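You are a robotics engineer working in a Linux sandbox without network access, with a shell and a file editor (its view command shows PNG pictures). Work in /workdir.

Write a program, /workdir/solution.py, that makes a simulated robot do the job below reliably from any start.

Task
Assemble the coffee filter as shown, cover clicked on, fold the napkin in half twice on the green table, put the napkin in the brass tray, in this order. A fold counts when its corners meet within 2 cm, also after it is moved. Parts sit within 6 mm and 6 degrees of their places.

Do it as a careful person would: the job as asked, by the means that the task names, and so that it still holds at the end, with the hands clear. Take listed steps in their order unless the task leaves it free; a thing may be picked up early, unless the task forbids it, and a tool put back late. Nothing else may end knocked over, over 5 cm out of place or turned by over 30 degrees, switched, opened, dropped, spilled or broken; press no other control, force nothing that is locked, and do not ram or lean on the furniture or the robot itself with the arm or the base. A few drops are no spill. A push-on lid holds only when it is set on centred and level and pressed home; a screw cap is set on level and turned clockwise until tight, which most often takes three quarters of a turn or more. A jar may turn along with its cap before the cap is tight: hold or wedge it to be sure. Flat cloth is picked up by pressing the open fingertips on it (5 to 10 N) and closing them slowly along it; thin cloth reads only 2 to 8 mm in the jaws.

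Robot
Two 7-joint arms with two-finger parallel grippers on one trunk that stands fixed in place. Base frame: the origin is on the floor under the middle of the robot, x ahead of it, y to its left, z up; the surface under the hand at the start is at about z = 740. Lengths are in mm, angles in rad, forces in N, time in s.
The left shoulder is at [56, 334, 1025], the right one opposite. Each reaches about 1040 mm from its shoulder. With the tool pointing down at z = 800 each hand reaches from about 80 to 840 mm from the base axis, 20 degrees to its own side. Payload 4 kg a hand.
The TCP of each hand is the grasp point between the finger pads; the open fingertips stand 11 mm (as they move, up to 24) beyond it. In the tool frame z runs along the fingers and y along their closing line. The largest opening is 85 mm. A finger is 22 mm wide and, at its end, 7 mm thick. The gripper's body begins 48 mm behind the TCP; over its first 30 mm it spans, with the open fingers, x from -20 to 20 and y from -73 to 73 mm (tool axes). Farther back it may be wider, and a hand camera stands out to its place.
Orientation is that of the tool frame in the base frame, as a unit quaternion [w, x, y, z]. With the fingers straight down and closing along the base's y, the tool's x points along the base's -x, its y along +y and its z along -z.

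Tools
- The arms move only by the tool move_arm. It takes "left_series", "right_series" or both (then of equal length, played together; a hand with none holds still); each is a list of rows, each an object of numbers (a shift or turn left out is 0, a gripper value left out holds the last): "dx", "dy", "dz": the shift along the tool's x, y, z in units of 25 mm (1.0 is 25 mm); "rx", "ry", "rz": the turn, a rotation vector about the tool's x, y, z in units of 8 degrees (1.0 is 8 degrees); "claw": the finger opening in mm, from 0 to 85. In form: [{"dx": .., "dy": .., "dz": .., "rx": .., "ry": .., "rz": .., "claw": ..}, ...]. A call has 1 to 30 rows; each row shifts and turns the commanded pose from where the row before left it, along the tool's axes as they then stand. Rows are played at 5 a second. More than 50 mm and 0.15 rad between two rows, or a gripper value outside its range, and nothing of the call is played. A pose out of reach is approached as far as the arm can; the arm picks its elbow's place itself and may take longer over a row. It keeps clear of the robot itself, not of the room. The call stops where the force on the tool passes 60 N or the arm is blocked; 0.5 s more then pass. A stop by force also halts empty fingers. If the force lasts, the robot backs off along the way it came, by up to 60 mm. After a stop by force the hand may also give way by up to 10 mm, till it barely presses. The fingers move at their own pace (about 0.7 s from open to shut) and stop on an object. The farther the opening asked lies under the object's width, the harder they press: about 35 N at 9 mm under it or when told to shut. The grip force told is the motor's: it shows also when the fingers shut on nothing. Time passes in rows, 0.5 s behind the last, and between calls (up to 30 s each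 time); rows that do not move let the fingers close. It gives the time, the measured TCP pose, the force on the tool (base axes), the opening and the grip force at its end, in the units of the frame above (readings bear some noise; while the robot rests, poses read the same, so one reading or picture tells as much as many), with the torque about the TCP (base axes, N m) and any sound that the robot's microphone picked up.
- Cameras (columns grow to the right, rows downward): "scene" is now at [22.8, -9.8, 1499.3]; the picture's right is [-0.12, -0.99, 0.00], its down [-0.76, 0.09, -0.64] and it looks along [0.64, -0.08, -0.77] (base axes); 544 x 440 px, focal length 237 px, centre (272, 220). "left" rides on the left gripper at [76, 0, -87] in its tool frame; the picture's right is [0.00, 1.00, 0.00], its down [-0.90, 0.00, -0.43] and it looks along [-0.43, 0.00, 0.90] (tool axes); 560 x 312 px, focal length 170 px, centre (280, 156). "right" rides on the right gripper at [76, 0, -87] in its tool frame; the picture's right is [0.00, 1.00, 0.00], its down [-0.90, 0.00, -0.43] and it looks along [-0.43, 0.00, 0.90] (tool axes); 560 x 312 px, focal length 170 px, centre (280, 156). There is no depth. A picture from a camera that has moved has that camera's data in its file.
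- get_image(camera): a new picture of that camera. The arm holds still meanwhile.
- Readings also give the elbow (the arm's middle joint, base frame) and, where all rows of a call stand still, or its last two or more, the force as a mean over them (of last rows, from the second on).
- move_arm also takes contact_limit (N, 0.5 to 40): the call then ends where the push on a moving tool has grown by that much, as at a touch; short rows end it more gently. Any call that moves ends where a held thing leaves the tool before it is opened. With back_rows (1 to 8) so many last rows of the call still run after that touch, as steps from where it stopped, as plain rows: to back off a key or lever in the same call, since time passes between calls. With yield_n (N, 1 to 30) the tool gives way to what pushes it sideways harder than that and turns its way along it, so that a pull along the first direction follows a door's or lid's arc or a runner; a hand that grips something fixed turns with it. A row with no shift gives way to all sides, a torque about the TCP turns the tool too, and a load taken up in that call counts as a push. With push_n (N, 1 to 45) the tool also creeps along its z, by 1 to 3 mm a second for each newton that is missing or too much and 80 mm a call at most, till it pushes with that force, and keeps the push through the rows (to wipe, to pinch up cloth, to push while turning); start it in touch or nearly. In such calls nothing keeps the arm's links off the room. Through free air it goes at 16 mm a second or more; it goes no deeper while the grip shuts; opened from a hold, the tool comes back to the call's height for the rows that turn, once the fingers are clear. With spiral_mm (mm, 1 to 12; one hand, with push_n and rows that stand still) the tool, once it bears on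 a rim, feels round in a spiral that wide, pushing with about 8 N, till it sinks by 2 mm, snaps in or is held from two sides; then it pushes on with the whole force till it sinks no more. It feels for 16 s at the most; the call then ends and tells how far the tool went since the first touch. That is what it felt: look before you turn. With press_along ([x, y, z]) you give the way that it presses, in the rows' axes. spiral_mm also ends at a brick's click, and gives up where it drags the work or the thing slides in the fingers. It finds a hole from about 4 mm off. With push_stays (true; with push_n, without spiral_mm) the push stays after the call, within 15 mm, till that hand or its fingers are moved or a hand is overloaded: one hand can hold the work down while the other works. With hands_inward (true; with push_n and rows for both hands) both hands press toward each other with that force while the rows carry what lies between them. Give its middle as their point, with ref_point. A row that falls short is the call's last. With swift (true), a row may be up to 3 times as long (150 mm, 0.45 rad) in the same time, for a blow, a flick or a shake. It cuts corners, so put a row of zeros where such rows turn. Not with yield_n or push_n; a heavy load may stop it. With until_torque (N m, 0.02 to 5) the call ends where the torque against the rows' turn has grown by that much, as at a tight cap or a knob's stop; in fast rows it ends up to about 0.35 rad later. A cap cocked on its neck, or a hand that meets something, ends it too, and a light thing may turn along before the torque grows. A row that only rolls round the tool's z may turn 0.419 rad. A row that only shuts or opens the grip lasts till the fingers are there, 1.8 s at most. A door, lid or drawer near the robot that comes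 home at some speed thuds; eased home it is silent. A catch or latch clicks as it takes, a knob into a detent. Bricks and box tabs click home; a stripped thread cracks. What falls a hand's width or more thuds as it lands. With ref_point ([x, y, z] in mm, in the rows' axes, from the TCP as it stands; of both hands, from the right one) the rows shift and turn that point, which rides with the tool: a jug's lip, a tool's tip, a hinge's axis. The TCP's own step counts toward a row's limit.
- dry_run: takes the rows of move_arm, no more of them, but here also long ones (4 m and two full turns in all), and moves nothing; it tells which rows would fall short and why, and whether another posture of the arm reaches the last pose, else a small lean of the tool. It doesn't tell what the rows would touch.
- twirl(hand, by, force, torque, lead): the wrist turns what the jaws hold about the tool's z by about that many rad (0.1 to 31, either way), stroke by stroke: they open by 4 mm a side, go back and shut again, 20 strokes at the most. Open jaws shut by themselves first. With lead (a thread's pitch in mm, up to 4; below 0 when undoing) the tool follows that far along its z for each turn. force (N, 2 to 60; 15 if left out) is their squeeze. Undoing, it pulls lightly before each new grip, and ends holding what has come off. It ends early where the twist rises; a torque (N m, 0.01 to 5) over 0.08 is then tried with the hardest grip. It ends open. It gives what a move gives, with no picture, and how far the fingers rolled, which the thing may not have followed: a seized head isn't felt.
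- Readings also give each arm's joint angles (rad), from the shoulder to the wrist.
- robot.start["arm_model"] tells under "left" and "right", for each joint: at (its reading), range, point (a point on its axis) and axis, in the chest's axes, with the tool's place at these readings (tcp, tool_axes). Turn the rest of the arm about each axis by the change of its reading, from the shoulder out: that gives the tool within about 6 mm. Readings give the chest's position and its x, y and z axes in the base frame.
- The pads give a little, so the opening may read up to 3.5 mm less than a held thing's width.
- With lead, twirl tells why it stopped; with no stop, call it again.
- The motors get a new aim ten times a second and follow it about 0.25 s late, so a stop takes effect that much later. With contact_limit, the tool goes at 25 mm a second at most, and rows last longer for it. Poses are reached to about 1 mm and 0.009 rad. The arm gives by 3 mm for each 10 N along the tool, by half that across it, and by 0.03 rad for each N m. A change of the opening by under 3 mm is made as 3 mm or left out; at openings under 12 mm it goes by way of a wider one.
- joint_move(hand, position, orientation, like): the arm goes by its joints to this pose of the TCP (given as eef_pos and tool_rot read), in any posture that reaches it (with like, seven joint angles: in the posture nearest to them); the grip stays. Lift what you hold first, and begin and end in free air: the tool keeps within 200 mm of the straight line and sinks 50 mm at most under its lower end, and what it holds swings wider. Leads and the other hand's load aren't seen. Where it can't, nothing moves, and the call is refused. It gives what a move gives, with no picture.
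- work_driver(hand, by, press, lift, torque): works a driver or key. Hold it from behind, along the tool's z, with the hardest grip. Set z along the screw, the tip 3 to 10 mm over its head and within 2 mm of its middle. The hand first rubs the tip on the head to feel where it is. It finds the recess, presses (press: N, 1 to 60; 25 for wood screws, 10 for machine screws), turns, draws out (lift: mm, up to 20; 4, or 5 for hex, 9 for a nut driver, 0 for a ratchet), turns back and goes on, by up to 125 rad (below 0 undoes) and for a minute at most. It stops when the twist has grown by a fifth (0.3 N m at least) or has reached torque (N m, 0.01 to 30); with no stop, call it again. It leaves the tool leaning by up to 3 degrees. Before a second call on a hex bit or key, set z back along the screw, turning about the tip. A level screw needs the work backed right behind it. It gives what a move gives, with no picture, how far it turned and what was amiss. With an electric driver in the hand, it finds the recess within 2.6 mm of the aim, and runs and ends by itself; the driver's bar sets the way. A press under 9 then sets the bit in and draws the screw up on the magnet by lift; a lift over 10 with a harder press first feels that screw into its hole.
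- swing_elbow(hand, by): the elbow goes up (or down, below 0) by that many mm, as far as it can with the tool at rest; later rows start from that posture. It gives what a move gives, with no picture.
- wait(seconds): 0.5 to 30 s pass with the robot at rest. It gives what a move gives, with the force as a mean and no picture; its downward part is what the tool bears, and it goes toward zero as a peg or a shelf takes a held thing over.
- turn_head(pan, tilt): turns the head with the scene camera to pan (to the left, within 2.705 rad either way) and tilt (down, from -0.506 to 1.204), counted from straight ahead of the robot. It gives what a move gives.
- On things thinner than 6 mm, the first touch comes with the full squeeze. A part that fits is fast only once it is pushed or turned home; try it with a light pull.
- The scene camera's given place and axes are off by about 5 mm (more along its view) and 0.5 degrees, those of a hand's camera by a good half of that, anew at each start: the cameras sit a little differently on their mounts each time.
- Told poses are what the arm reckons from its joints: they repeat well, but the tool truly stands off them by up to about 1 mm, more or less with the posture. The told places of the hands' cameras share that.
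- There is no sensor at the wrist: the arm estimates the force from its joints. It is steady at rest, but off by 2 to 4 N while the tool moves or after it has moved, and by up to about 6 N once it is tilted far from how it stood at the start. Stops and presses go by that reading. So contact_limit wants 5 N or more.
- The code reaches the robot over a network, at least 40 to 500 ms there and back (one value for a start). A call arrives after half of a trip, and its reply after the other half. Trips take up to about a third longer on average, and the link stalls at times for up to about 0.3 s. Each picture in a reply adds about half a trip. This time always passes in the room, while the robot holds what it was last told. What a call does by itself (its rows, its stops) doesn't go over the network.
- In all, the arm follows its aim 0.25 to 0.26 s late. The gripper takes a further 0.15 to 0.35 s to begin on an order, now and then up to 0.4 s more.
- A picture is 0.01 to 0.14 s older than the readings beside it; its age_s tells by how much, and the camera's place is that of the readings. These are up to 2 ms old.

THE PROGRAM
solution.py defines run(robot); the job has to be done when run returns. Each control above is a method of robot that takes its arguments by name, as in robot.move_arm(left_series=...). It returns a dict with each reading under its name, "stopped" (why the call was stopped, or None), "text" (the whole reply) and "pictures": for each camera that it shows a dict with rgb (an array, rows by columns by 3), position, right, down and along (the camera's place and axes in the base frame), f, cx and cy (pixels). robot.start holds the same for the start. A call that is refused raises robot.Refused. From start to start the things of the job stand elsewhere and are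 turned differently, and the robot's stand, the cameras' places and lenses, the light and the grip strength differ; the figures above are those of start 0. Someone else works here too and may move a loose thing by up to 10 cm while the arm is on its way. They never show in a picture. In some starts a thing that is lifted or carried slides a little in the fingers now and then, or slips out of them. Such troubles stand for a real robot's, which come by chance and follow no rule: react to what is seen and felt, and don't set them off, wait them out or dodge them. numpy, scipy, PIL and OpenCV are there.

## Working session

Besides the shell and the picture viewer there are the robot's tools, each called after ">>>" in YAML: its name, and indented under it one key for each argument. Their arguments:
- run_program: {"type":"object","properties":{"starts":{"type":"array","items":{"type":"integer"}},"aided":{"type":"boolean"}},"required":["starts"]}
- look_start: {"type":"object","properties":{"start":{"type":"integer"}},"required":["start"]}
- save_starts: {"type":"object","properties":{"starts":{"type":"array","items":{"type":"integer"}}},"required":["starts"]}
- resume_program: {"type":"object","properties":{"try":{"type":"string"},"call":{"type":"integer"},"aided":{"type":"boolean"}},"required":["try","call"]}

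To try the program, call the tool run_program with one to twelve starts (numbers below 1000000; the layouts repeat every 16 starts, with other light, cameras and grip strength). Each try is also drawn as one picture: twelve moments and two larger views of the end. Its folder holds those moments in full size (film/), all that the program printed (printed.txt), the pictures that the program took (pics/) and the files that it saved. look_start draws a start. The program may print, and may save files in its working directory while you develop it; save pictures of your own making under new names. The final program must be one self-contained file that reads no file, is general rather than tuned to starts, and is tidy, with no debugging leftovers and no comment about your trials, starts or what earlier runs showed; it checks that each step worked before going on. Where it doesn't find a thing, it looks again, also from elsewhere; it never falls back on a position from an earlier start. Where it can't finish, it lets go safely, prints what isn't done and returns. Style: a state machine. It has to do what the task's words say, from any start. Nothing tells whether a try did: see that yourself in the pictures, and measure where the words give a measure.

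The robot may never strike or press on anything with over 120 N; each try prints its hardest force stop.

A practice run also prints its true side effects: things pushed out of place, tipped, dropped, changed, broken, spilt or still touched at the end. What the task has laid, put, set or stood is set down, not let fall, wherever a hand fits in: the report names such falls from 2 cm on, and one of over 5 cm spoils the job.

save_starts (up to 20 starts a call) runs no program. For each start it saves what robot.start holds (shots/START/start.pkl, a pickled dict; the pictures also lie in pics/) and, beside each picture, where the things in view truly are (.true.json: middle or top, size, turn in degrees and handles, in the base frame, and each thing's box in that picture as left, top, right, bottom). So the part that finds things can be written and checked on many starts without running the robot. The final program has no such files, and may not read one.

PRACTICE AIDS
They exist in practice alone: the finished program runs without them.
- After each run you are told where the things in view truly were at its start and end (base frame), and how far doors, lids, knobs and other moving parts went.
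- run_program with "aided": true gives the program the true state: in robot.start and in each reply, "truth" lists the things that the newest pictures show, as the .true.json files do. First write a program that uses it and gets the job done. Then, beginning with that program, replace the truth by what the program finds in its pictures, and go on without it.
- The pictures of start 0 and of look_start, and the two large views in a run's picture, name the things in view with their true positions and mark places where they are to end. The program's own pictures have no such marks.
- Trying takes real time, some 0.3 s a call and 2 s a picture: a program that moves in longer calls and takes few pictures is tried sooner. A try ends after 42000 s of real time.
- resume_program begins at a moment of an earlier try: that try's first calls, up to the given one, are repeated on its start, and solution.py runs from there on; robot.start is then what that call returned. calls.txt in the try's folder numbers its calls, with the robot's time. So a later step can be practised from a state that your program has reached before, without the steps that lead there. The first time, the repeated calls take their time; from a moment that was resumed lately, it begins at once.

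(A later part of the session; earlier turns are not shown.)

```bash
cd /workdir; wc -l src/*.py; cat src/10_base.py src/50_job.py
```

```text
  254 src/10_base.py
  161 src/20_view.py
  239 src/30_find.py
   56 src/35_cloth.py
   70 src/40_room.py
   98 src/50_job.py
  350 src/60_filter.py
  179 src/70_fold.py
  257 src/80_napkin.py
   47 src/90_run.py
 1711 total
"""Assemble the coffee filter, fold the napkin twice and put it in the brass tray.

The job is a state machine (class Job).  Lengths are in mm, in the robot's base frame.
"""
import re
from collections import Counter, namedtuple
from contextlib import suppress
from functools import cached_property, partial
from itertools import product

import cv2
import numpy as np
from scipy import ndimage
from scipy.optimize import least_squares, minimize
from scipy.spatial.transform import Rotation

TABLE = 740.0
BEAM = 135.0  # the front of the beam that the arms stand on
HANDS = ('left', 'right')
SIDE = {'left': 1, 'right': -1}
SHOULDER = {hand: np.array([57.0, 334.0 * SIDE[hand], 1025.0]) for hand in HANDS}
X, Y, Z = np.eye(3)
DOWN = np.diag([-1.0, 1.0, -1.0])
TRAY = 240.0  # the tray's side
HALF = 171.5  # half the napkin's side
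INSET = 22.0  # how far inside its sides it is pinched
MOST_STATES, MOST_REPEATS = 100, 6  # the job is given up after so many states, or after one trouble so many times


class Trouble(Exception):
    """A step did not go as planned."""


class Slipped(Trouble):
    """The held thing has left the fingers."""


# ---------------------------------------------------------------- geometry

Pose = namedtuple('Pose', 'p R claw', defaults=(None,))


def turn(axis, degrees):
    return Rotation.from_rotvec(np.radians(degrees) * np.asarray(axis, float)).as_matrix()


def rotvec(R):
    return Rotation.from_matrix(R).as_rotvec()


def norm(v):
    return np.linalg.norm(v, axis=-1)


def unit(v):
    return v / np.linalg.norm(v)


def at(p, height):
    """The point this high over the table, straight over or under p."""
    return np.array([p[0], p[1], TABLE + height])


def flat(v):
    return np.array([v[0], v[1], 0.0])


def heading(v):
    return np.degrees(np.arctan2(v[1], v[0]))


def down(yaw, tilt=0.0):
    """Fingers down, turned by yaw; tilt leans the wrist toward the camera's side."""
    return turn(Z, yaw) @ turn(Y, -tilt) @ DOWN


def tip_length(claw):
    """How far the fingertips stand beyond the TCP at this opening."""
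    return 11 + 57.15 * (np.cos(np.arcsin(claw / 114.3 - 0.092)) - 0.759)


def tip_pose(tip, R, claw=None):
    """The pose that has the shut fingertips at tip."""
    return Pose(tip - R[:, 2] * tip_length(0), R, claw)


def tip_of(pose):
    return pose.p + pose.R[:, 2] * tip_length(0)


def lower_tip_pose(tip, R, claw):
    """The pose of a leaning hand that has its lower fingertip at tip."""
    upward = R[:, 1] * np.sign(R[2, 1])
    return Pose(tip + upward * claw / 2 - R[:, 2] * tip_length(claw), R, claw)


def raised(pose, by):
    return pose._replace(p=pose.p + by * Z)


def backed(pose, by):
    return pose._replace(p=pose.p - by * pose.R[:, 2])


def yaw_and_lean(R):
    """Split an orientation into its turn about the vertical and its lean."""
    axis = np.cross(-Z, R[:, 2])
    lean = axis / max(norm(axis), 1e-9) * np.degrees(np.arccos(np.clip(-R[2, 2], -1, 1)))
    return heading(-(turn(-lean, 1) @ R)[:, 0]), lean


def blend(a, b, t):
    R = a.R @ Rotation.from_rotvec(rotvec(a.R.T @ b.R) * t).as_matrix()
    return Pose(a.p + (b.p - a.p) * t, R, b.claw)


def between(poses, count=3):
    """The poses and some more on the way from each to the next."""
    return poses[:1] + [blend(a, b, (i + 1) / count) for a, b in zip(poses, poses[1:]) for i in range(count)]


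def carried(pose, old, new):
    """The pose, taken along by a frame that goes from old to new."""
    R = new.R @ old.R.T
    return Pose(new.p + R @ (pose.p - old.p), R @ pose.R, pose.claw)


# ---------------------------------------------------------------- arms

class Arms:
    """Moves the hands along poses and keeps track of what they were last told."""

    def __init__(self, robot):
        self.robot = robot
        self.last = robot.start
        self.aim = {hand: self.pose(hand) for hand in HANDS}
        self.clicks = 0
        self.slack = 4.0  # by how much a hand may fall short of a pose

    def pose(self, hand):
        w, x, y, z = self.last[hand + '_tool_rot']
        return Pose(np.array(self.last[hand + '_eef_pos'], float), Rotation.from_quat([x, y, z, w]).as_matrix())

    def opening(self, hand):
        return self.last[hand + '_grip_width']

    def rows(self, hand, poses):
        rows, before = [], self.aim[hand]
        for pose in poses:
            shift = before.R.T @ (pose.p - before.p) / 25
            roll = np.degrees(rotvec(before.R.T @ pose.R)) / 8
            row = dict(zip(('dx', 'dy', 'dz', 'rx', 'ry', 'rz'), map(float, [*shift, *roll])))
            if pose.claw is not None:
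                row['claw'] = float(pose.claw)
            rows.append(row)
            before = pose
        return rows

    def subdivided(self, ways, step):
        """The ways with poses put in between, so that each is one row from the last."""
        series = {hand: [] for hand in ways}
        before = self.aim
        for goals in zip(*ways.values()):
            goals = dict(zip(ways, goals))
            count = max(max(norm(goal.p - before[hand].p) / step, norm(rotvec(before[hand].R.T @ goal.R)) / 0.14, 1)
                        for hand, goal in goals.items())
            count = int(np.ceil(count - 1e-6))
            for hand, goal in goals.items():
                series[hand] += [blend(before[hand], goal, (i + 1) / count) for i in range(count)]
            before = goals
        return series

    def move(self, step=40.0, **given):
        """Lead each hand named through its poses, in step.  True if it ended at a touch."""
        ways = self.subdivided({hand: given.pop(hand) for hand in HANDS if hand in given}, step)
        for _ in range(20):
            played = self.play({hand: poses[:30] for hand, poses in ways.items()}, given)
            ways = self.subdivided({hand: poses[played:] for hand, poses in ways.items()}, 49)
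            if self.last['stopped'] or not all(ways.values()):
                return bool(self.last['stopped'])
        raise Trouble('a pose is out of reach')

    def play(self, series, options):
        """Make one call of these poses, and tell how many of them were played."""
        rows = {hand + '_series': self.rows(hand, poses) for hand, poses in series.items()}
        self.last = self.robot.move_arm(**rows, **options)
        text, stopped = self.last['text'], self.last['stopped']
        self.clicks += 'heard' in text and ('snap' in text or 'click' in text)
        short = re.search(r'out of reach.*?row (\d+)', text)
        played = int(short[1]) if short else len(next(iter(series.values())))
        miss = 0
        for hand, poses in series.items():
            now, goal = self.pose(hand), poses[:played][-1]
            self.aim[hand] = Pose(goal.p, goal.R)
            miss = max(miss, norm(goal.p - now.p), 100 * norm(rotvec(goal.R.T @ now.R)))
            if stopped or short or 'push_n' in options:
                nearest = min(poses, key=lambda pose: norm(pose.p - now.p))
                self.aim[hand] = Pose(now.p, nearest.R if norm(rotvec(nearest.R.T @ now.R)) < 0.03 else now.R)
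        if stopped and 'left the tool' in text:
            raise Slipped('it slipped from the fingers')
        if short and miss > self.slack:
            raise Trouble('a pose is out of reach')
        if stopped and not {'contact_limit', 'spiral_mm'} & set(options):
            raise Trouble('the arm was stopped')
        return played

    def take_posture(self, hand, angles):
        """Bring the arm's joints near these angles while the hand ends where it is."""
        if np.abs(np.subtract(self.last[hand + '_joint angles'], angles)).max() > 1:
            self.last = self.robot.joint_move(hand=hand, position=self.last[hand + '_eef_pos'],
                                              orientation=self.last[hand + '_tool_rot'], like=angles)
            self.aim[hand] = self.pose(hand)

    def shift(self, hand, by, claw=None, **options):
        return self.move(**{hand: [Pose(self.aim[hand].p + by, self.aim[hand].R, claw)]}, **options)

    def claw(self, hand, opening, rows=3):
        self.move(**{hand: [self.aim[hand]._replace(claw=opening)] * rows})

    def resync(self, hand):
        """In free air the hand stands where it was told, so the reading corrects the bookkeeping."""
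        now = self.pose(hand)
        if norm(now.p - self.aim[hand].p) > 2.5 or norm(rotvec(now.R.T @ self.aim[hand].R)) > 0.02:
            self.aim[hand] = now

    def route(self, hand, goal, count=12, start=None):
        """Poses on the straight line to goal that turn the wrist the way its range allows."""
        start = start or self.aim[hand]
        (yaw0, lean0), (yaw1, lean1) = yaw_and_lean(start.R), yaw_and_lean(goal.R)
        wrist = np.degrees(self.last[hand + '_joint angles'][6])
        guess = heading(start.p - SHOULDER[hand]) + 180 - SIDE[hand] * wrist
        yaw0 += 360 * np.round((guess - yaw0) / 360)
        bearing = heading(goal.p - SHOULDER[hand])
        yaw1 = bearing + (yaw1 - bearing) % 360
        return [Pose(start.p + (goal.p - start.p) * t, turn(lean0 + (lean1 - lean0) * t, 1) @ down(yaw0 + (yaw1 - yaw0) * t),
                     goal.claw) for t in np.linspace(0, 1, count + 1)[1:]]

    def travel(self, pace=1.0, **goals):
        """Take the hands named through free air to their goals."""
        for hand in goals:
            self.resync(hand)
        count = 1
        for hand, goal in goals.items():
            way = [self.aim[hand]] + self.route(hand, goal)
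            swing = sum(norm(rotvec(a.R.T @ b.R)) for a, b in zip(way, way[1:]))
            count = max(count, int(np.ceil(max(swing / 0.135, norm(goal.p - way[0].p) / 45) / pace)))
        self.move(step=48, **{hand: self.route(hand, goal, count) for hand, goal in goals.items()})

    def settle(self, hand, goal):
        """Go to goal and take out what the readings show to be left."""
        self.move(**{hand: [goal]})
        miss = goal.p - self.pose(hand).p
        if norm(miss[:2]) > 1.1:
            self.shift(hand, 0.8 * miss)


# ---------------------------------------------------------------- the state machine

PARK = {'left': Pose(at([440, 560], 270), down(270), 85), 'right': Pose(at([430, -470], 270), down(270), 85)}
POSTURE = {'left': [-0.15, 0.38, 0.55, 1.55, -0.2, 1.26, -0.8], 'right': [-0.1, 0.25, 0.25, 1.7, -0.1, 1.2, 2.0]}  # when parked
HEAD_POSES = ((0.0, 1.05), (0.0, 0.85), (0.3, 0.95), (-0.3, 0.95))


class Bench:
    """What the states share: the arms, the cameras and what is known of the table."""

    def __init__(self, robot):
        self.robot = robot
        self.arms = Arms(robot)
        self.mounts = {}
        self.head = None
        self.room = None
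        self.napkin = None

    def look(self, camera):
        picture = self.robot.get_image(camera=camera)['pictures'][camera]
        hand = self.arms.pose(camera)._replace(claw=self.arms.opening(camera)) if camera in HANDS else None
        return View(camera, picture, self.mounts.get(camera, np.zeros(6)), hand)

    def look_around(self, find, what):
        """What find makes of the scene camera's picture; the head turns elsewhere till it finds something."""
        for pan, tilt in HEAD_POSES:
            if self.head != (pan, tilt):
                self.robot.turn_head(pan=pan, tilt=tilt)
                self.head = (pan, tilt)
            view = self.look('scene')
            found = find(view)
            if found is not None:
                return found, view
        raise Trouble(f'the {what} was not found')

    def go(self, hand, goal, lowest=105, load=(), ignore=()):
        """Take a hand to goal, over the things in between, at the lowest height that clears them.

        load: balls that cover what it holds; with a load it goes slowly.
        """
        arms, pace = self.arms, 0.35 if load else 1
        arms.resync(hand)
        start = arms.aim[hand]
        claw = max(arms.opening(hand), goal.claw or 0)
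        options = []
        for level in TABLE + np.arange(lowest, 300, 15):
            up, over = (raised(pose, max(level - pose.p[2], 0)) for pose in (start, goal))
            way = arms.route(hand, over, 16, up)
            room = self.room.clearance(way[:-1], claw, ignore, load)
            options.append((min(room, 14) + 3 * min(reach_margin(hand, way, turning=False), 0) - level / 100, up, over))
        _, up, over = max(options, key=lambda option: option[0])
        if up.p[2] > start.p[2] + 1:
            arms.move(**{hand: [up]}, step=40 * pace)
        arms.travel(**{hand: over}, pace=pace)
        if over.p[2] > goal.p[2] + 1:
            arms.move(**{hand: [goal]}, step=40 * pace)

    def rise(self, hand, height):
        """Take a hand straight up to this height, if it is lower."""
        aim = self.arms.aim[hand]
        if aim.p[2] < TABLE + height - 1:
            self.arms.move(**{hand: [within_reach(hand, aim._replace(p=at(aim.p, height)))]})
        self.arms.resync(hand)

    def park(self, *hands):
        """Take the hands out of the way, with the elbows in their usual places."""
        for hand in hands:
            self.go(hand, PARK[hand])
            self.arms.take_posture(hand, POSTURE[hand])

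    def survey(self):
        """Find the napkin and the table's edge, and calibrate the cameras on the napkin's pattern."""
        arms = self.arms
        self.mounts = {}
        for hand in HANDS:
            self.rise(hand, 200)
        arms.travel(**PARK)
        for hand in HANDS:
            arms.take_posture(hand, POSTURE[hand])
        (centre, edge), scene = self.look_around(napkin_and_edge, 'napkin')
        views = [scene]
        for dy in (-70, 50):
            arms.travel(right=within_reach('right', Pose(at(centre + [-45, dy, 0], 200), down(270))))
            views.append(self.look('right'))
        arms.travel(right=PARK['right'])
        for yaw in (90, 270):
            arms.travel(left=within_reach('left', Pose(at(centre + [-50, 20, 0], 200), down(yaw))))
            views.append(self.look('left'))
        mounts = calibrate(views, centre)
        edge = table_edge(views[1:], edge, centre[1] + np.arange(-400, 400, 10))
        log('calib', {k: np.round(v, 1).tolist() for k, v in mounts.items()})
        log('edge', edge, TRUTH['green table']['top'][0] - 352.5 if TRUTH else '')
        if edge is None:
            raise Trouble("the table's edge was not found")
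        self.mounts, self.room, self.napkin = mounts, Room(edge), centre
        return self.take_stock
```

```bash
cd /workdir; cat src/60_filter.py src/90_run.py
```

```text
STACK = (POT, CHAMBER, PLUNGER, COVER)
BASE = {POT: SAUCER, CHAMBER: POT, PLUNGER: CHAMBER, COVER: CHAMBER}  # the part on whose rim each one is centred


def top_of(part):
    return part.seat + part.height


def grip_pose(part, foot, R, claw=None):
    """The hand's pose when it holds the part with its foot at this point."""
    return Pose(foot + (part.grip - 18 + 11 * abs(R[2, 0])) * Z - 18 * R[:, 2], R, claw)


def look_pose(rim, R, claw=None):
    """The hand's pose for a close look at the circle with this centre."""
    return Pose(rim - R @ [45, 0, 78], R, claw)


def approach_width(part):
    return part.width + 24


class FilterStates(Bench):
    """The states that build the coffee filter on its saucer, all with the left hand."""

    def __init__(self, robot):
        super().__init__(robot)
        self.places = {}
        self.todo = list(STACK)
        self.held = self.tried = None
        self.tilt = 0
        self.foot_in_hand = self.up_in_hand = None
        self.rest = None  # the hand's pose that puts the held part back on the table
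        self.clicks_before = 0
        self.clicked = False

    def built(self):
        return [SAUCER] + [part for part in STACK if part not in self.todo]

    def note_places(self, found):
        self.places.update(found)
        for part, place in self.places.items():
            self.room.put(part, place, part.radius + 1, part.height)
        for part in self.built()[1:]:
            self.room.put(part, self.places[SAUCER], part.radius + 1, top_of(part))

    def best_yaw(self, poses_for, claw, tilt, ignore, from_yaw=None):
        """The merit of the yaw at which the hand does these poses most safely, and that yaw."""
        if from_yaw is None:
            from_yaw = yaw_and_lean(self.arms.aim['left'].R)[0]
        options = []
        for yaw in range(0, 360, 10):
            poses = poses_for(down(yaw, tilt))
            bearing = heading(poses[0].p - SHOULDER['left'])
            swing = abs((yaw - bearing) % 360 - (from_yaw - bearing) % 360)
            merit = min(self.room.clearance(poses, claw, ignore), 22) + 2 * min(reach_margin('left', poses), 12)
            options.append((merit - swing / 45, yaw))
        return max(options)

    def pick_poses(self, part, R):
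        grip = grip_pose(part, self.places[part], R)
        return [look_pose(at(self.places[part], part.rim), R), raised(grip, 45), grip, raised(grip, 80)]

    def put_poses(self, part, R):
        over = grip_pose(part, at(self.places[SAUCER], max(top_of(BASE[part]) + 20, 48)), R)
        aside = over._replace(p=over.p - 62 * unit(flat(R[:, 0])))
        return [aside, over, grip_pose(part, at(self.places[SAUCER], part.seat), R), raised(over, 25)]

    def plan_grip(self, part):
        """The tilt for this part and the yaw at which to pick it up."""
        options, claw = [], approach_width(part)
        for tilt in (0, 6, -6, 12, -12, 18, -18, 24, -24):
            pick, yaw = self.best_yaw(lambda R: self.pick_poses(part, R), claw, tilt, [part])
            put, _ = self.best_yaw(lambda R: self.put_poses(part, R), claw, tilt, [part, *self.built()], yaw)
            options.append((pick + put - abs(tilt), tilt, yaw))
            if options[0][0] > 80:
                break
        log('plan', part.name, max(options))
        return max(options)[1:]

    def look_at_stack(self, height):
        rim = at(self.places[SAUCER], height)
        _, yaw = self.best_yaw(lambda R: [look_pose(rim, R)], 85, 0, [])
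        self.go('left', look_pose(rim, down(yaw)))
        return self.look('left')

    def seated(self, view, part):
        """Whether the picture shows this part at its place in the stack."""
        middle = self.places[SAUCER]
        if part is PLUNGER:  # it shows as a bright floor in the dark chamber
            floor = Chart(middle, 12, 2, part.seat + part.rim)
            log('floor', view.sample(view.tints[..., 2], floor.points).mean())
            return view.sample(view.tints[..., 2], floor.points).mean() > -1.1 and self.seated(view, CHAMBER)
        rim, strength = fit_rim(view, at(middle, part.seat + part.rim), part.radius)
        cmp('seated %.2f' % strength, part, rim)
        return strength > 0.75 and norm(rim[:2] - middle[:2]) < 5.5

    def still_held(self, view):
        """How far the held part has sunk in the fingers; trouble if it has slid by more than a little."""
        if not self.held.step:  # on its short knob it cannot slide far without falling out
            return 0.0
        hand = view.hand
        front = unit(flat(hand.R[:, 0]))
        upright = np.column_stack([front, np.cross(Z, front), Z])
        (aside, up, tip), strength = fit_held(view, self.held, hand.p + hand.R @ self.foot_in_hand, upright)
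        log('in hand', np.round([aside, up, tip, strength], 2)); held(self.held, hand)
        if strength < 0.55 or abs(aside) > 5 or up < -11 or abs(tip) > 5:
            raise Trouble(f'the {self.held.name} has slid in the fingers')
        return max(-up - 2, 0)

    def load(self):
        """Balls (x, y, z, radius in the tool's frame) that cover the foot of the held part."""
        up = self.up_in_hand
        return [(*(self.foot_in_hand + up * 10 + turn(up, a) @ Y * (self.held.radius - 10)), 11) for a in range(0, 360, 45)]

    def set_down(self):
        """Put a held part back where it stood, and open the hand."""
        arms, part = self.arms, self.held
        if part and arms.opening('left') > 3:
            if norm(flat(self.rest.p - arms.aim['left'].p)) > 8:
                self.rise('left', top_of(BASE[part]) + part.grip + 20)
                self.go('left', raised(self.rest, 48), part.grip + 76, self.load(), [part])
            arms.move(left=[raised(self.rest, -3)], step=4, contact_limit=6)
        self.held = None
        arms.claw('left', min(arms.opening('left') + 14, 85))
        self.rise('left', 150)

    def take_stock(self):
        """Look over the table anew: where the saucer and the loose parts are, and how much of the filter stands."""
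        self.set_down()
        self.rise('left', 215)
        middle = at([self.room.edge + 240, self.napkin[1] + 390], 0)
        views = []
        for dx, dy, yaw in ((-50, -110, 270), (-50, 90, 270), (50, 20, 90), (-100, -120, 90), (60, -60, 180)):
            self.arms.travel(left=within_reach('left', Pose(middle + [dx, dy, 240], down(yaw), 85)))
            views.append(self.look('left'))
            found = find_parts(views, [SAUCER, *self.todo], middle, 290)
            if len(views) > 1 and len(found) > len(self.todo):
                break
        for part in PARTS: cmp('survey', part, found.get(part))
        if SAUCER not in found and len(self.built()) == 1:  # under the stack it is hard to see
            raise Trouble('the saucer was not found')
        self.note_places(found)
        while self.todo and self.todo[0] not in found:
            part = self.todo[0]
            view = self.look_at_stack(max(part.seat + part.rim, top_of(BASE[part])))
            self.note_places({SAUCER: at(fit_rim(view, at(self.places[SAUCER], SAUCER.rim), SAUCER.radius)[0], 0)})
            if self.seated(view, part):
                self.todo.remove(part)
            elif part.step and (place := find_fallen(views, part, middle, 290, [self.places[SAUCER], *found.values()])) is not None:
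                found[part] = self.places[part] = place
            elif part in self.places and self.tried == part:
                return self.lift_off
            else:
                raise Trouble(f'the {part.name} was not found')
        for part in self.todo:
            if part not in found:
                raise Trouble(f'the {part.name} was not found')
        self.note_places({})
        return self.fetch_part if self.todo else self.click_cover

    def grip(self, part, pose, foot, up=Z):
        """Bring the open hand to pose, grip the part whose foot and up are these, and lift it."""
        arms = self.arms
        if arms.move(left=[pose], step=5, contact_limit=10):
            raise Trouble(f'the hand met something at the {part.name}')
        arms.claw('left', 0, rows=1)
        if abs(arms.opening('left') - part.width + 0.5) > 3:
            raise Trouble(f'the {part.name} is not in the fingers')
        hand = arms.pose('left')
        self.held, self.rest = part, pose
        self.foot_in_hand, self.up_in_hand = hand.R.T @ (foot - hand.p) * [1, 0, 1], pose.R.T @ up
        self.clicks_before = arms.clicks
        arms.shift('left', 48 * Z, step=16)

    def lift_off(self):
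        """Take a part that does not sit right off the stack again."""
        part, self.tried = self.tried, None
        foot = at(self.places[SAUCER], part.seat + 2)
        _, yaw = self.best_yaw(lambda R: self.put_poses(part, R), approach_width(part), 0, [part, *self.built()])
        self.go('left', raised(grip_pose(part, foot, down(yaw), approach_width(part)), 45))
        try:
            self.grip(part, grip_pose(part, foot, down(yaw)), foot)
        finally:
            self.rest = grip_pose(part, self.places[part], down(yaw))
        return self.take_stock

    def look_at_fallen(self, part, middle, toward):
        """A picture of a lying tube from beyond the end that lies this way, as far as there is room."""
        options = []
        for yaw, beyond in product((90, -90), (120, 90, 60, 30, 0)):
            pose = look_pose(at(middle + beyond * toward, 45), down(heading(toward) + yaw), 85)
            merit = min(self.room.clearance([pose], 85), 15) + min(reach_margin('left', [pose]), 15) + beyond / 20
            options.append((merit, pose))
        self.go('left', max(options, key=lambda option: option[0])[1])
        return self.look('left')

    def plan_standing(self, part, middle, axis):
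        """The hand's poses to take a lying tube and to stand it at a free place, a quarter turn about its closing line.

        Where the hand cannot lean far enough for that, the tube is first laid down again at a better place.
        """
        claw, room = approach_width(part), self.room

        def merit(pose, aside):
            poses = [pose, backed(pose, 55)]
            return (min(room.clearance(poses, claw, [part]), 15) + min(reach_margin('left', poses) - aside, 15)
                    + 3 * min(height_over_table(pose, claw), 8))

        leftmost = max(place[1] for place in self.places.values())
        spots = [at(middle + [dx, dy, 0], 0) for dx, dy in product(np.arange(-150, 151, 50), repeat=2)]
        spots = [spot for spot in spots if 70 < spot[0] - room.edge < 400 and self.napkin[1] + 240 < spot[1] < leftmost + 30
                 and 270 < norm(flat(spot - SHOULDER['left'])) < 660 and room.gap(spot[None], 0, [part]) > 70]
        options = []
        for lean, side in product(range(-20, 71, 10), (1, -1)):
            R = down(heading(side * axis) + 180, side * lean)
            pick = backed(Pose(middle + 4 * axis, R), 5)
            foot, picking = R.T @ (middle - part.height / 2 * axis - pick.p), merit(pick, 0)
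            for spot, swing in product(spots, range(-90, 91, 30) if lean >= 20 else (-90, 90)):
                outward = spot - SHOULDER['left']
                if lean >= 20:
                    R = down(heading(outward) + 180 + swing, side * (lean - 90))
                    put, cost = Pose(spot - R @ foot, R), abs(swing) / 30 + norm(spot - middle) / 50
                else:
                    put = Pose(at(spot, pick.p[2] - TABLE), down(heading(outward) + 180 + swing, side * lean))
                    cost = 35 + abs(norm(flat(outward)) - 480) / 10
                options.append((picking + merit(put, 15) - cost, pick, put))
        if not options:
            raise Trouble(f'there is no room to stand the {part.name} up')
        log('plan standing', max(option[0] for option in options))
        return max(options, key=lambda option: option[0])[1:]

    def stand_up(self):
        """Take a tube that has fallen on its side, and stand it on its foot."""
        arms, part = self.arms, self.todo[0]
        views = [self.look('left')]
        middle, angle, strength = fit_lying(views, part, self.places[part])
        log('lying', middle, angle, strength)
        if strength > 0.7:
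            views += [self.look_at_fallen(part, middle, turn(Z, angle + by) @ X) for by in (0, 180)]
            middle, angle, strength = fit_lying(views, part, middle)
            log('lying', middle, angle, strength, TRUTH.get(NAME[part.name]))
        if strength < 0.8:
            raise Trouble(f'the {part.name} is not where it was')
        axis = turn(Z, angle) @ X
        log('evidence', [np.round(open_end_evidence(view, part, middle, axis), 2).tolist() for view in views])
        axis *= np.sign(sum(open_end_evidence(view, part, middle, axis).sum() for view in views))
        self.note_places({part: at(middle, 0)})
        pick, put = self.plan_standing(part, middle, axis)
        self.go('left', backed(pick, 55)._replace(claw=approach_width(part)))
        self.grip(part, pick, middle - part.height / 2 * axis, axis)
        self.go('left', raised(put, 25), 120, self.load(), [part])
        if not arms.shift('left', -33 * Z, step=3, contact_limit=6):
            raise Trouble('the table was not felt')
        self.held = None
        arms.claw('left', approach_width(part))
        arms.move(left=[raised(backed(put, 55), 10), raised(backed(put, 55), 110)], step=20)
        self.note_places({part: at(carried(Pose(middle, pick.R), pick, put).p, 0)})
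        return self.fetch_part

    def fetch_part(self):
        """Look at the next part from close by, grip it and lift it."""
        part = self.todo[0]
        self.tilt, yaw = self.plan_grip(part)
        R, expected = down(yaw, self.tilt), self.places[part]
        self.go('left', look_pose(at(expected, part.rim), R, approach_width(part)))
        view = self.look('left')
        found = find_parts([view], self.todo, expected, 40, [self.places[SAUCER]])
        cmp('near', part, found.get(part))
        rim, strength = fit_rim(view, at(found.get(part, expected), part.rim), part.radius)
        cmp('fit %.2f' % strength, part, rim)
        if part.step and (part not in found or strength < 0.72):
            return self.stand_up
        if part not in found or norm(found[part] - expected) > 12:
            raise Trouble(f'the {part.name} is not where it was')
        self.note_places({part: at(rim, 0)})
        pose = grip_pose(part, self.places[part], R)
        self.arms.move(left=[raised(pose, 45)])
        self.grip(part, pose, self.places[part])
        self.still_held(self.look('left'))
        return self.stack_part

    def stack_part(self):
        """Carry the held part to the stack, lower it into its place and let go."""
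        arms, part, base = self.arms, self.held, BASE[self.held]
        _, yaw = self.best_yaw(lambda R: self.put_poses(part, R), approach_width(part), self.tilt, [part, *self.built()])
        R = down(yaw, self.tilt)
        self.go('left', self.put_poses(part, R)[0], part.grip + 45, self.load(), [part])
        view = self.look('left')
        sunk = self.still_held(view)
        rim, strength = fit_rim(view, at(self.places[SAUCER], base.seat + base.rim), base.radius)
        cmp('base %.2f' % strength, base, rim)
        if strength < 0.85:
            self.todo = list(STACK[max(PARTS.index(base) - 1, 0):])
            raise Trouble(f'the {base.name} is not where it was')
        self.note_places({SAUCER: at(rim, 0)})

        def holding(height):
            return Pose(at(rim, height + sunk) - R @ self.foot_in_hand, R)

        def height_over_seat():
            return arms.pose('left').p[2] - holding(part.seat).p[2]

        arms.move(left=[holding(top_of(base) + 20)])
        arms.settle('left', holding(top_of(base) + 14))
        self.tried = part
        if not arms.shift('left', (part.seat - top_of(base) - sunk - 21) * Z, step=2, contact_limit=7):
            raise Trouble(f'the {base.name} was not felt')
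        log('over seat', height_over_seat())
        if height_over_seat() > 4.5:
            arms.move(left=[arms.aim['left']] * 3, push_n=9, spiral_mm=4, press_along=(R.T @ -Z).tolist())
            log('over seat', height_over_seat())
        if height_over_seat() > 5.5:
            raise Trouble(f'the {part.name} does not go into its place')
        self.held = None
        arms.claw('left', part.width + (6 if part is PLUNGER else 16))  # wider, the fingers would jam in the chamber
        arms.shift('left', 55 * Z)
        arms.resync('left')
        arms.move(left=[look_pose(at(rim, max(part.seat + part.rim, top_of(base))), R)])
        if not self.seated(self.look('left'), part):
            raise Trouble(f'the {part.name} is not seen in its place')
        self.todo.remove(part)
        self.note_places({})
        return self.fetch_part if self.todo else self.click_cover

    def click_cover(self):
        """Press on the cover's knob with the shut fingertips, harder and harder, till the click is heard."""
        arms = self.arms
        knob = at(self.places[SAUCER], top_of(COVER))
        _, yaw = self.best_yaw(lambda R: [tip_pose(knob + 30 * Z, R), tip_pose(knob, R)], 0, 0, self.built())
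        self.go('left', tip_pose(knob + 30 * Z, down(yaw), 0))
        arms.settle('left', tip_pose(knob + 10 * Z, down(yaw), 0))
        if not arms.shift('left', -17 * Z, step=2, contact_limit=7):
            raise Trouble("the cover's knob was not felt")
        log('knob', tip_of(arms.pose('left')) - knob)
        for push in (15, 25, 35, 45, 45):
            if arms.clicks == self.clicks_before:
                arms.move(left=[arms.aim['left']] * 8, push_n=push)
        if arms.clicks == self.clicks_before:
            arms.shift('left', -4 * Z, step=1, contact_limit=8)
        log('knob', tip_of(arms.pose('left')) - knob)
        arms.shift('left', 70 * Z)
        if arms.clicks == self.clicks_before:
            raise Trouble('the cover did not click')
        if not self.seated(self.look_at_stack(top_of(COVER)), COVER):
            raise Trouble('the cover is not seen in its place')
        self.clicked = True
        return self.find_napkin


class Job(NapkinStates):
    """Runs the states.  Each one returns the next; after trouble, the table of recoveries names it."""

    def recoveries(self):
        table = {self.survey: [self.survey],
                 self.take_stock: [self.take_stock, self.fetch_part, self.stand_up, self.stack_part, self.lift_off,
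                                   self.click_cover],
                 self.put_napkin_down: [self.pinch_napkin, self.lay_strip],
                 self.find_napkin: [self.find_napkin],
                 self.find_corner: [self.find_corner, self.turn_strip, self.draw_pack, self.give_corner_back],
                 self.give_corner_back: [self.grip_strip, self.grip_pack],
                 self.check_tray: [self.check_tray]}
        return {state: recovery for recovery, states in table.items() for state in states}

    def run(self):
        state, recoveries, troubles = self.survey, self.recoveries(), Counter()
        for _ in range(MOST_STATES):
            try:
                state = state()
                if state is None:
                    return print('The filter is assembled, and the napkin lies folded in the tray.')
            except (Trouble, self.robot.Refused) as trouble:
                print(f'{state.__name__}: {trouble}')
                if isinstance(trouble, Slipped):
                    self.held = None
                troubles[state, str(trouble)] += 1
                if state not in recoveries or troubles[state, str(trouble)] > MOST_REPEATS:
                    break
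                state = recoveries[state]
        self.give_up()

    def give_up(self):
        """Put down what is held, take the hands away and tell what is not done."""
        steps = [self.put_napkin_down if self.clicked else self.set_down] + [partial(self.park, hand) for hand in HANDS]
        for step in steps if self.room else ():
            with suppress(Trouble, self.robot.Refused):
                step()
        undone = [f'the {part.name} is not in its place' for part in self.todo]
        undone += ['the cover is not clicked on'] * (not self.clicked)
        undone += [f'the napkin has {self.folds} of its 2 folds'] * (self.folds < 2)
        print('Not done:', '; '.join(undone + ['the napkin is not seen lying folded in the tray']))


def run(robot):
    Job(robot).run()
```

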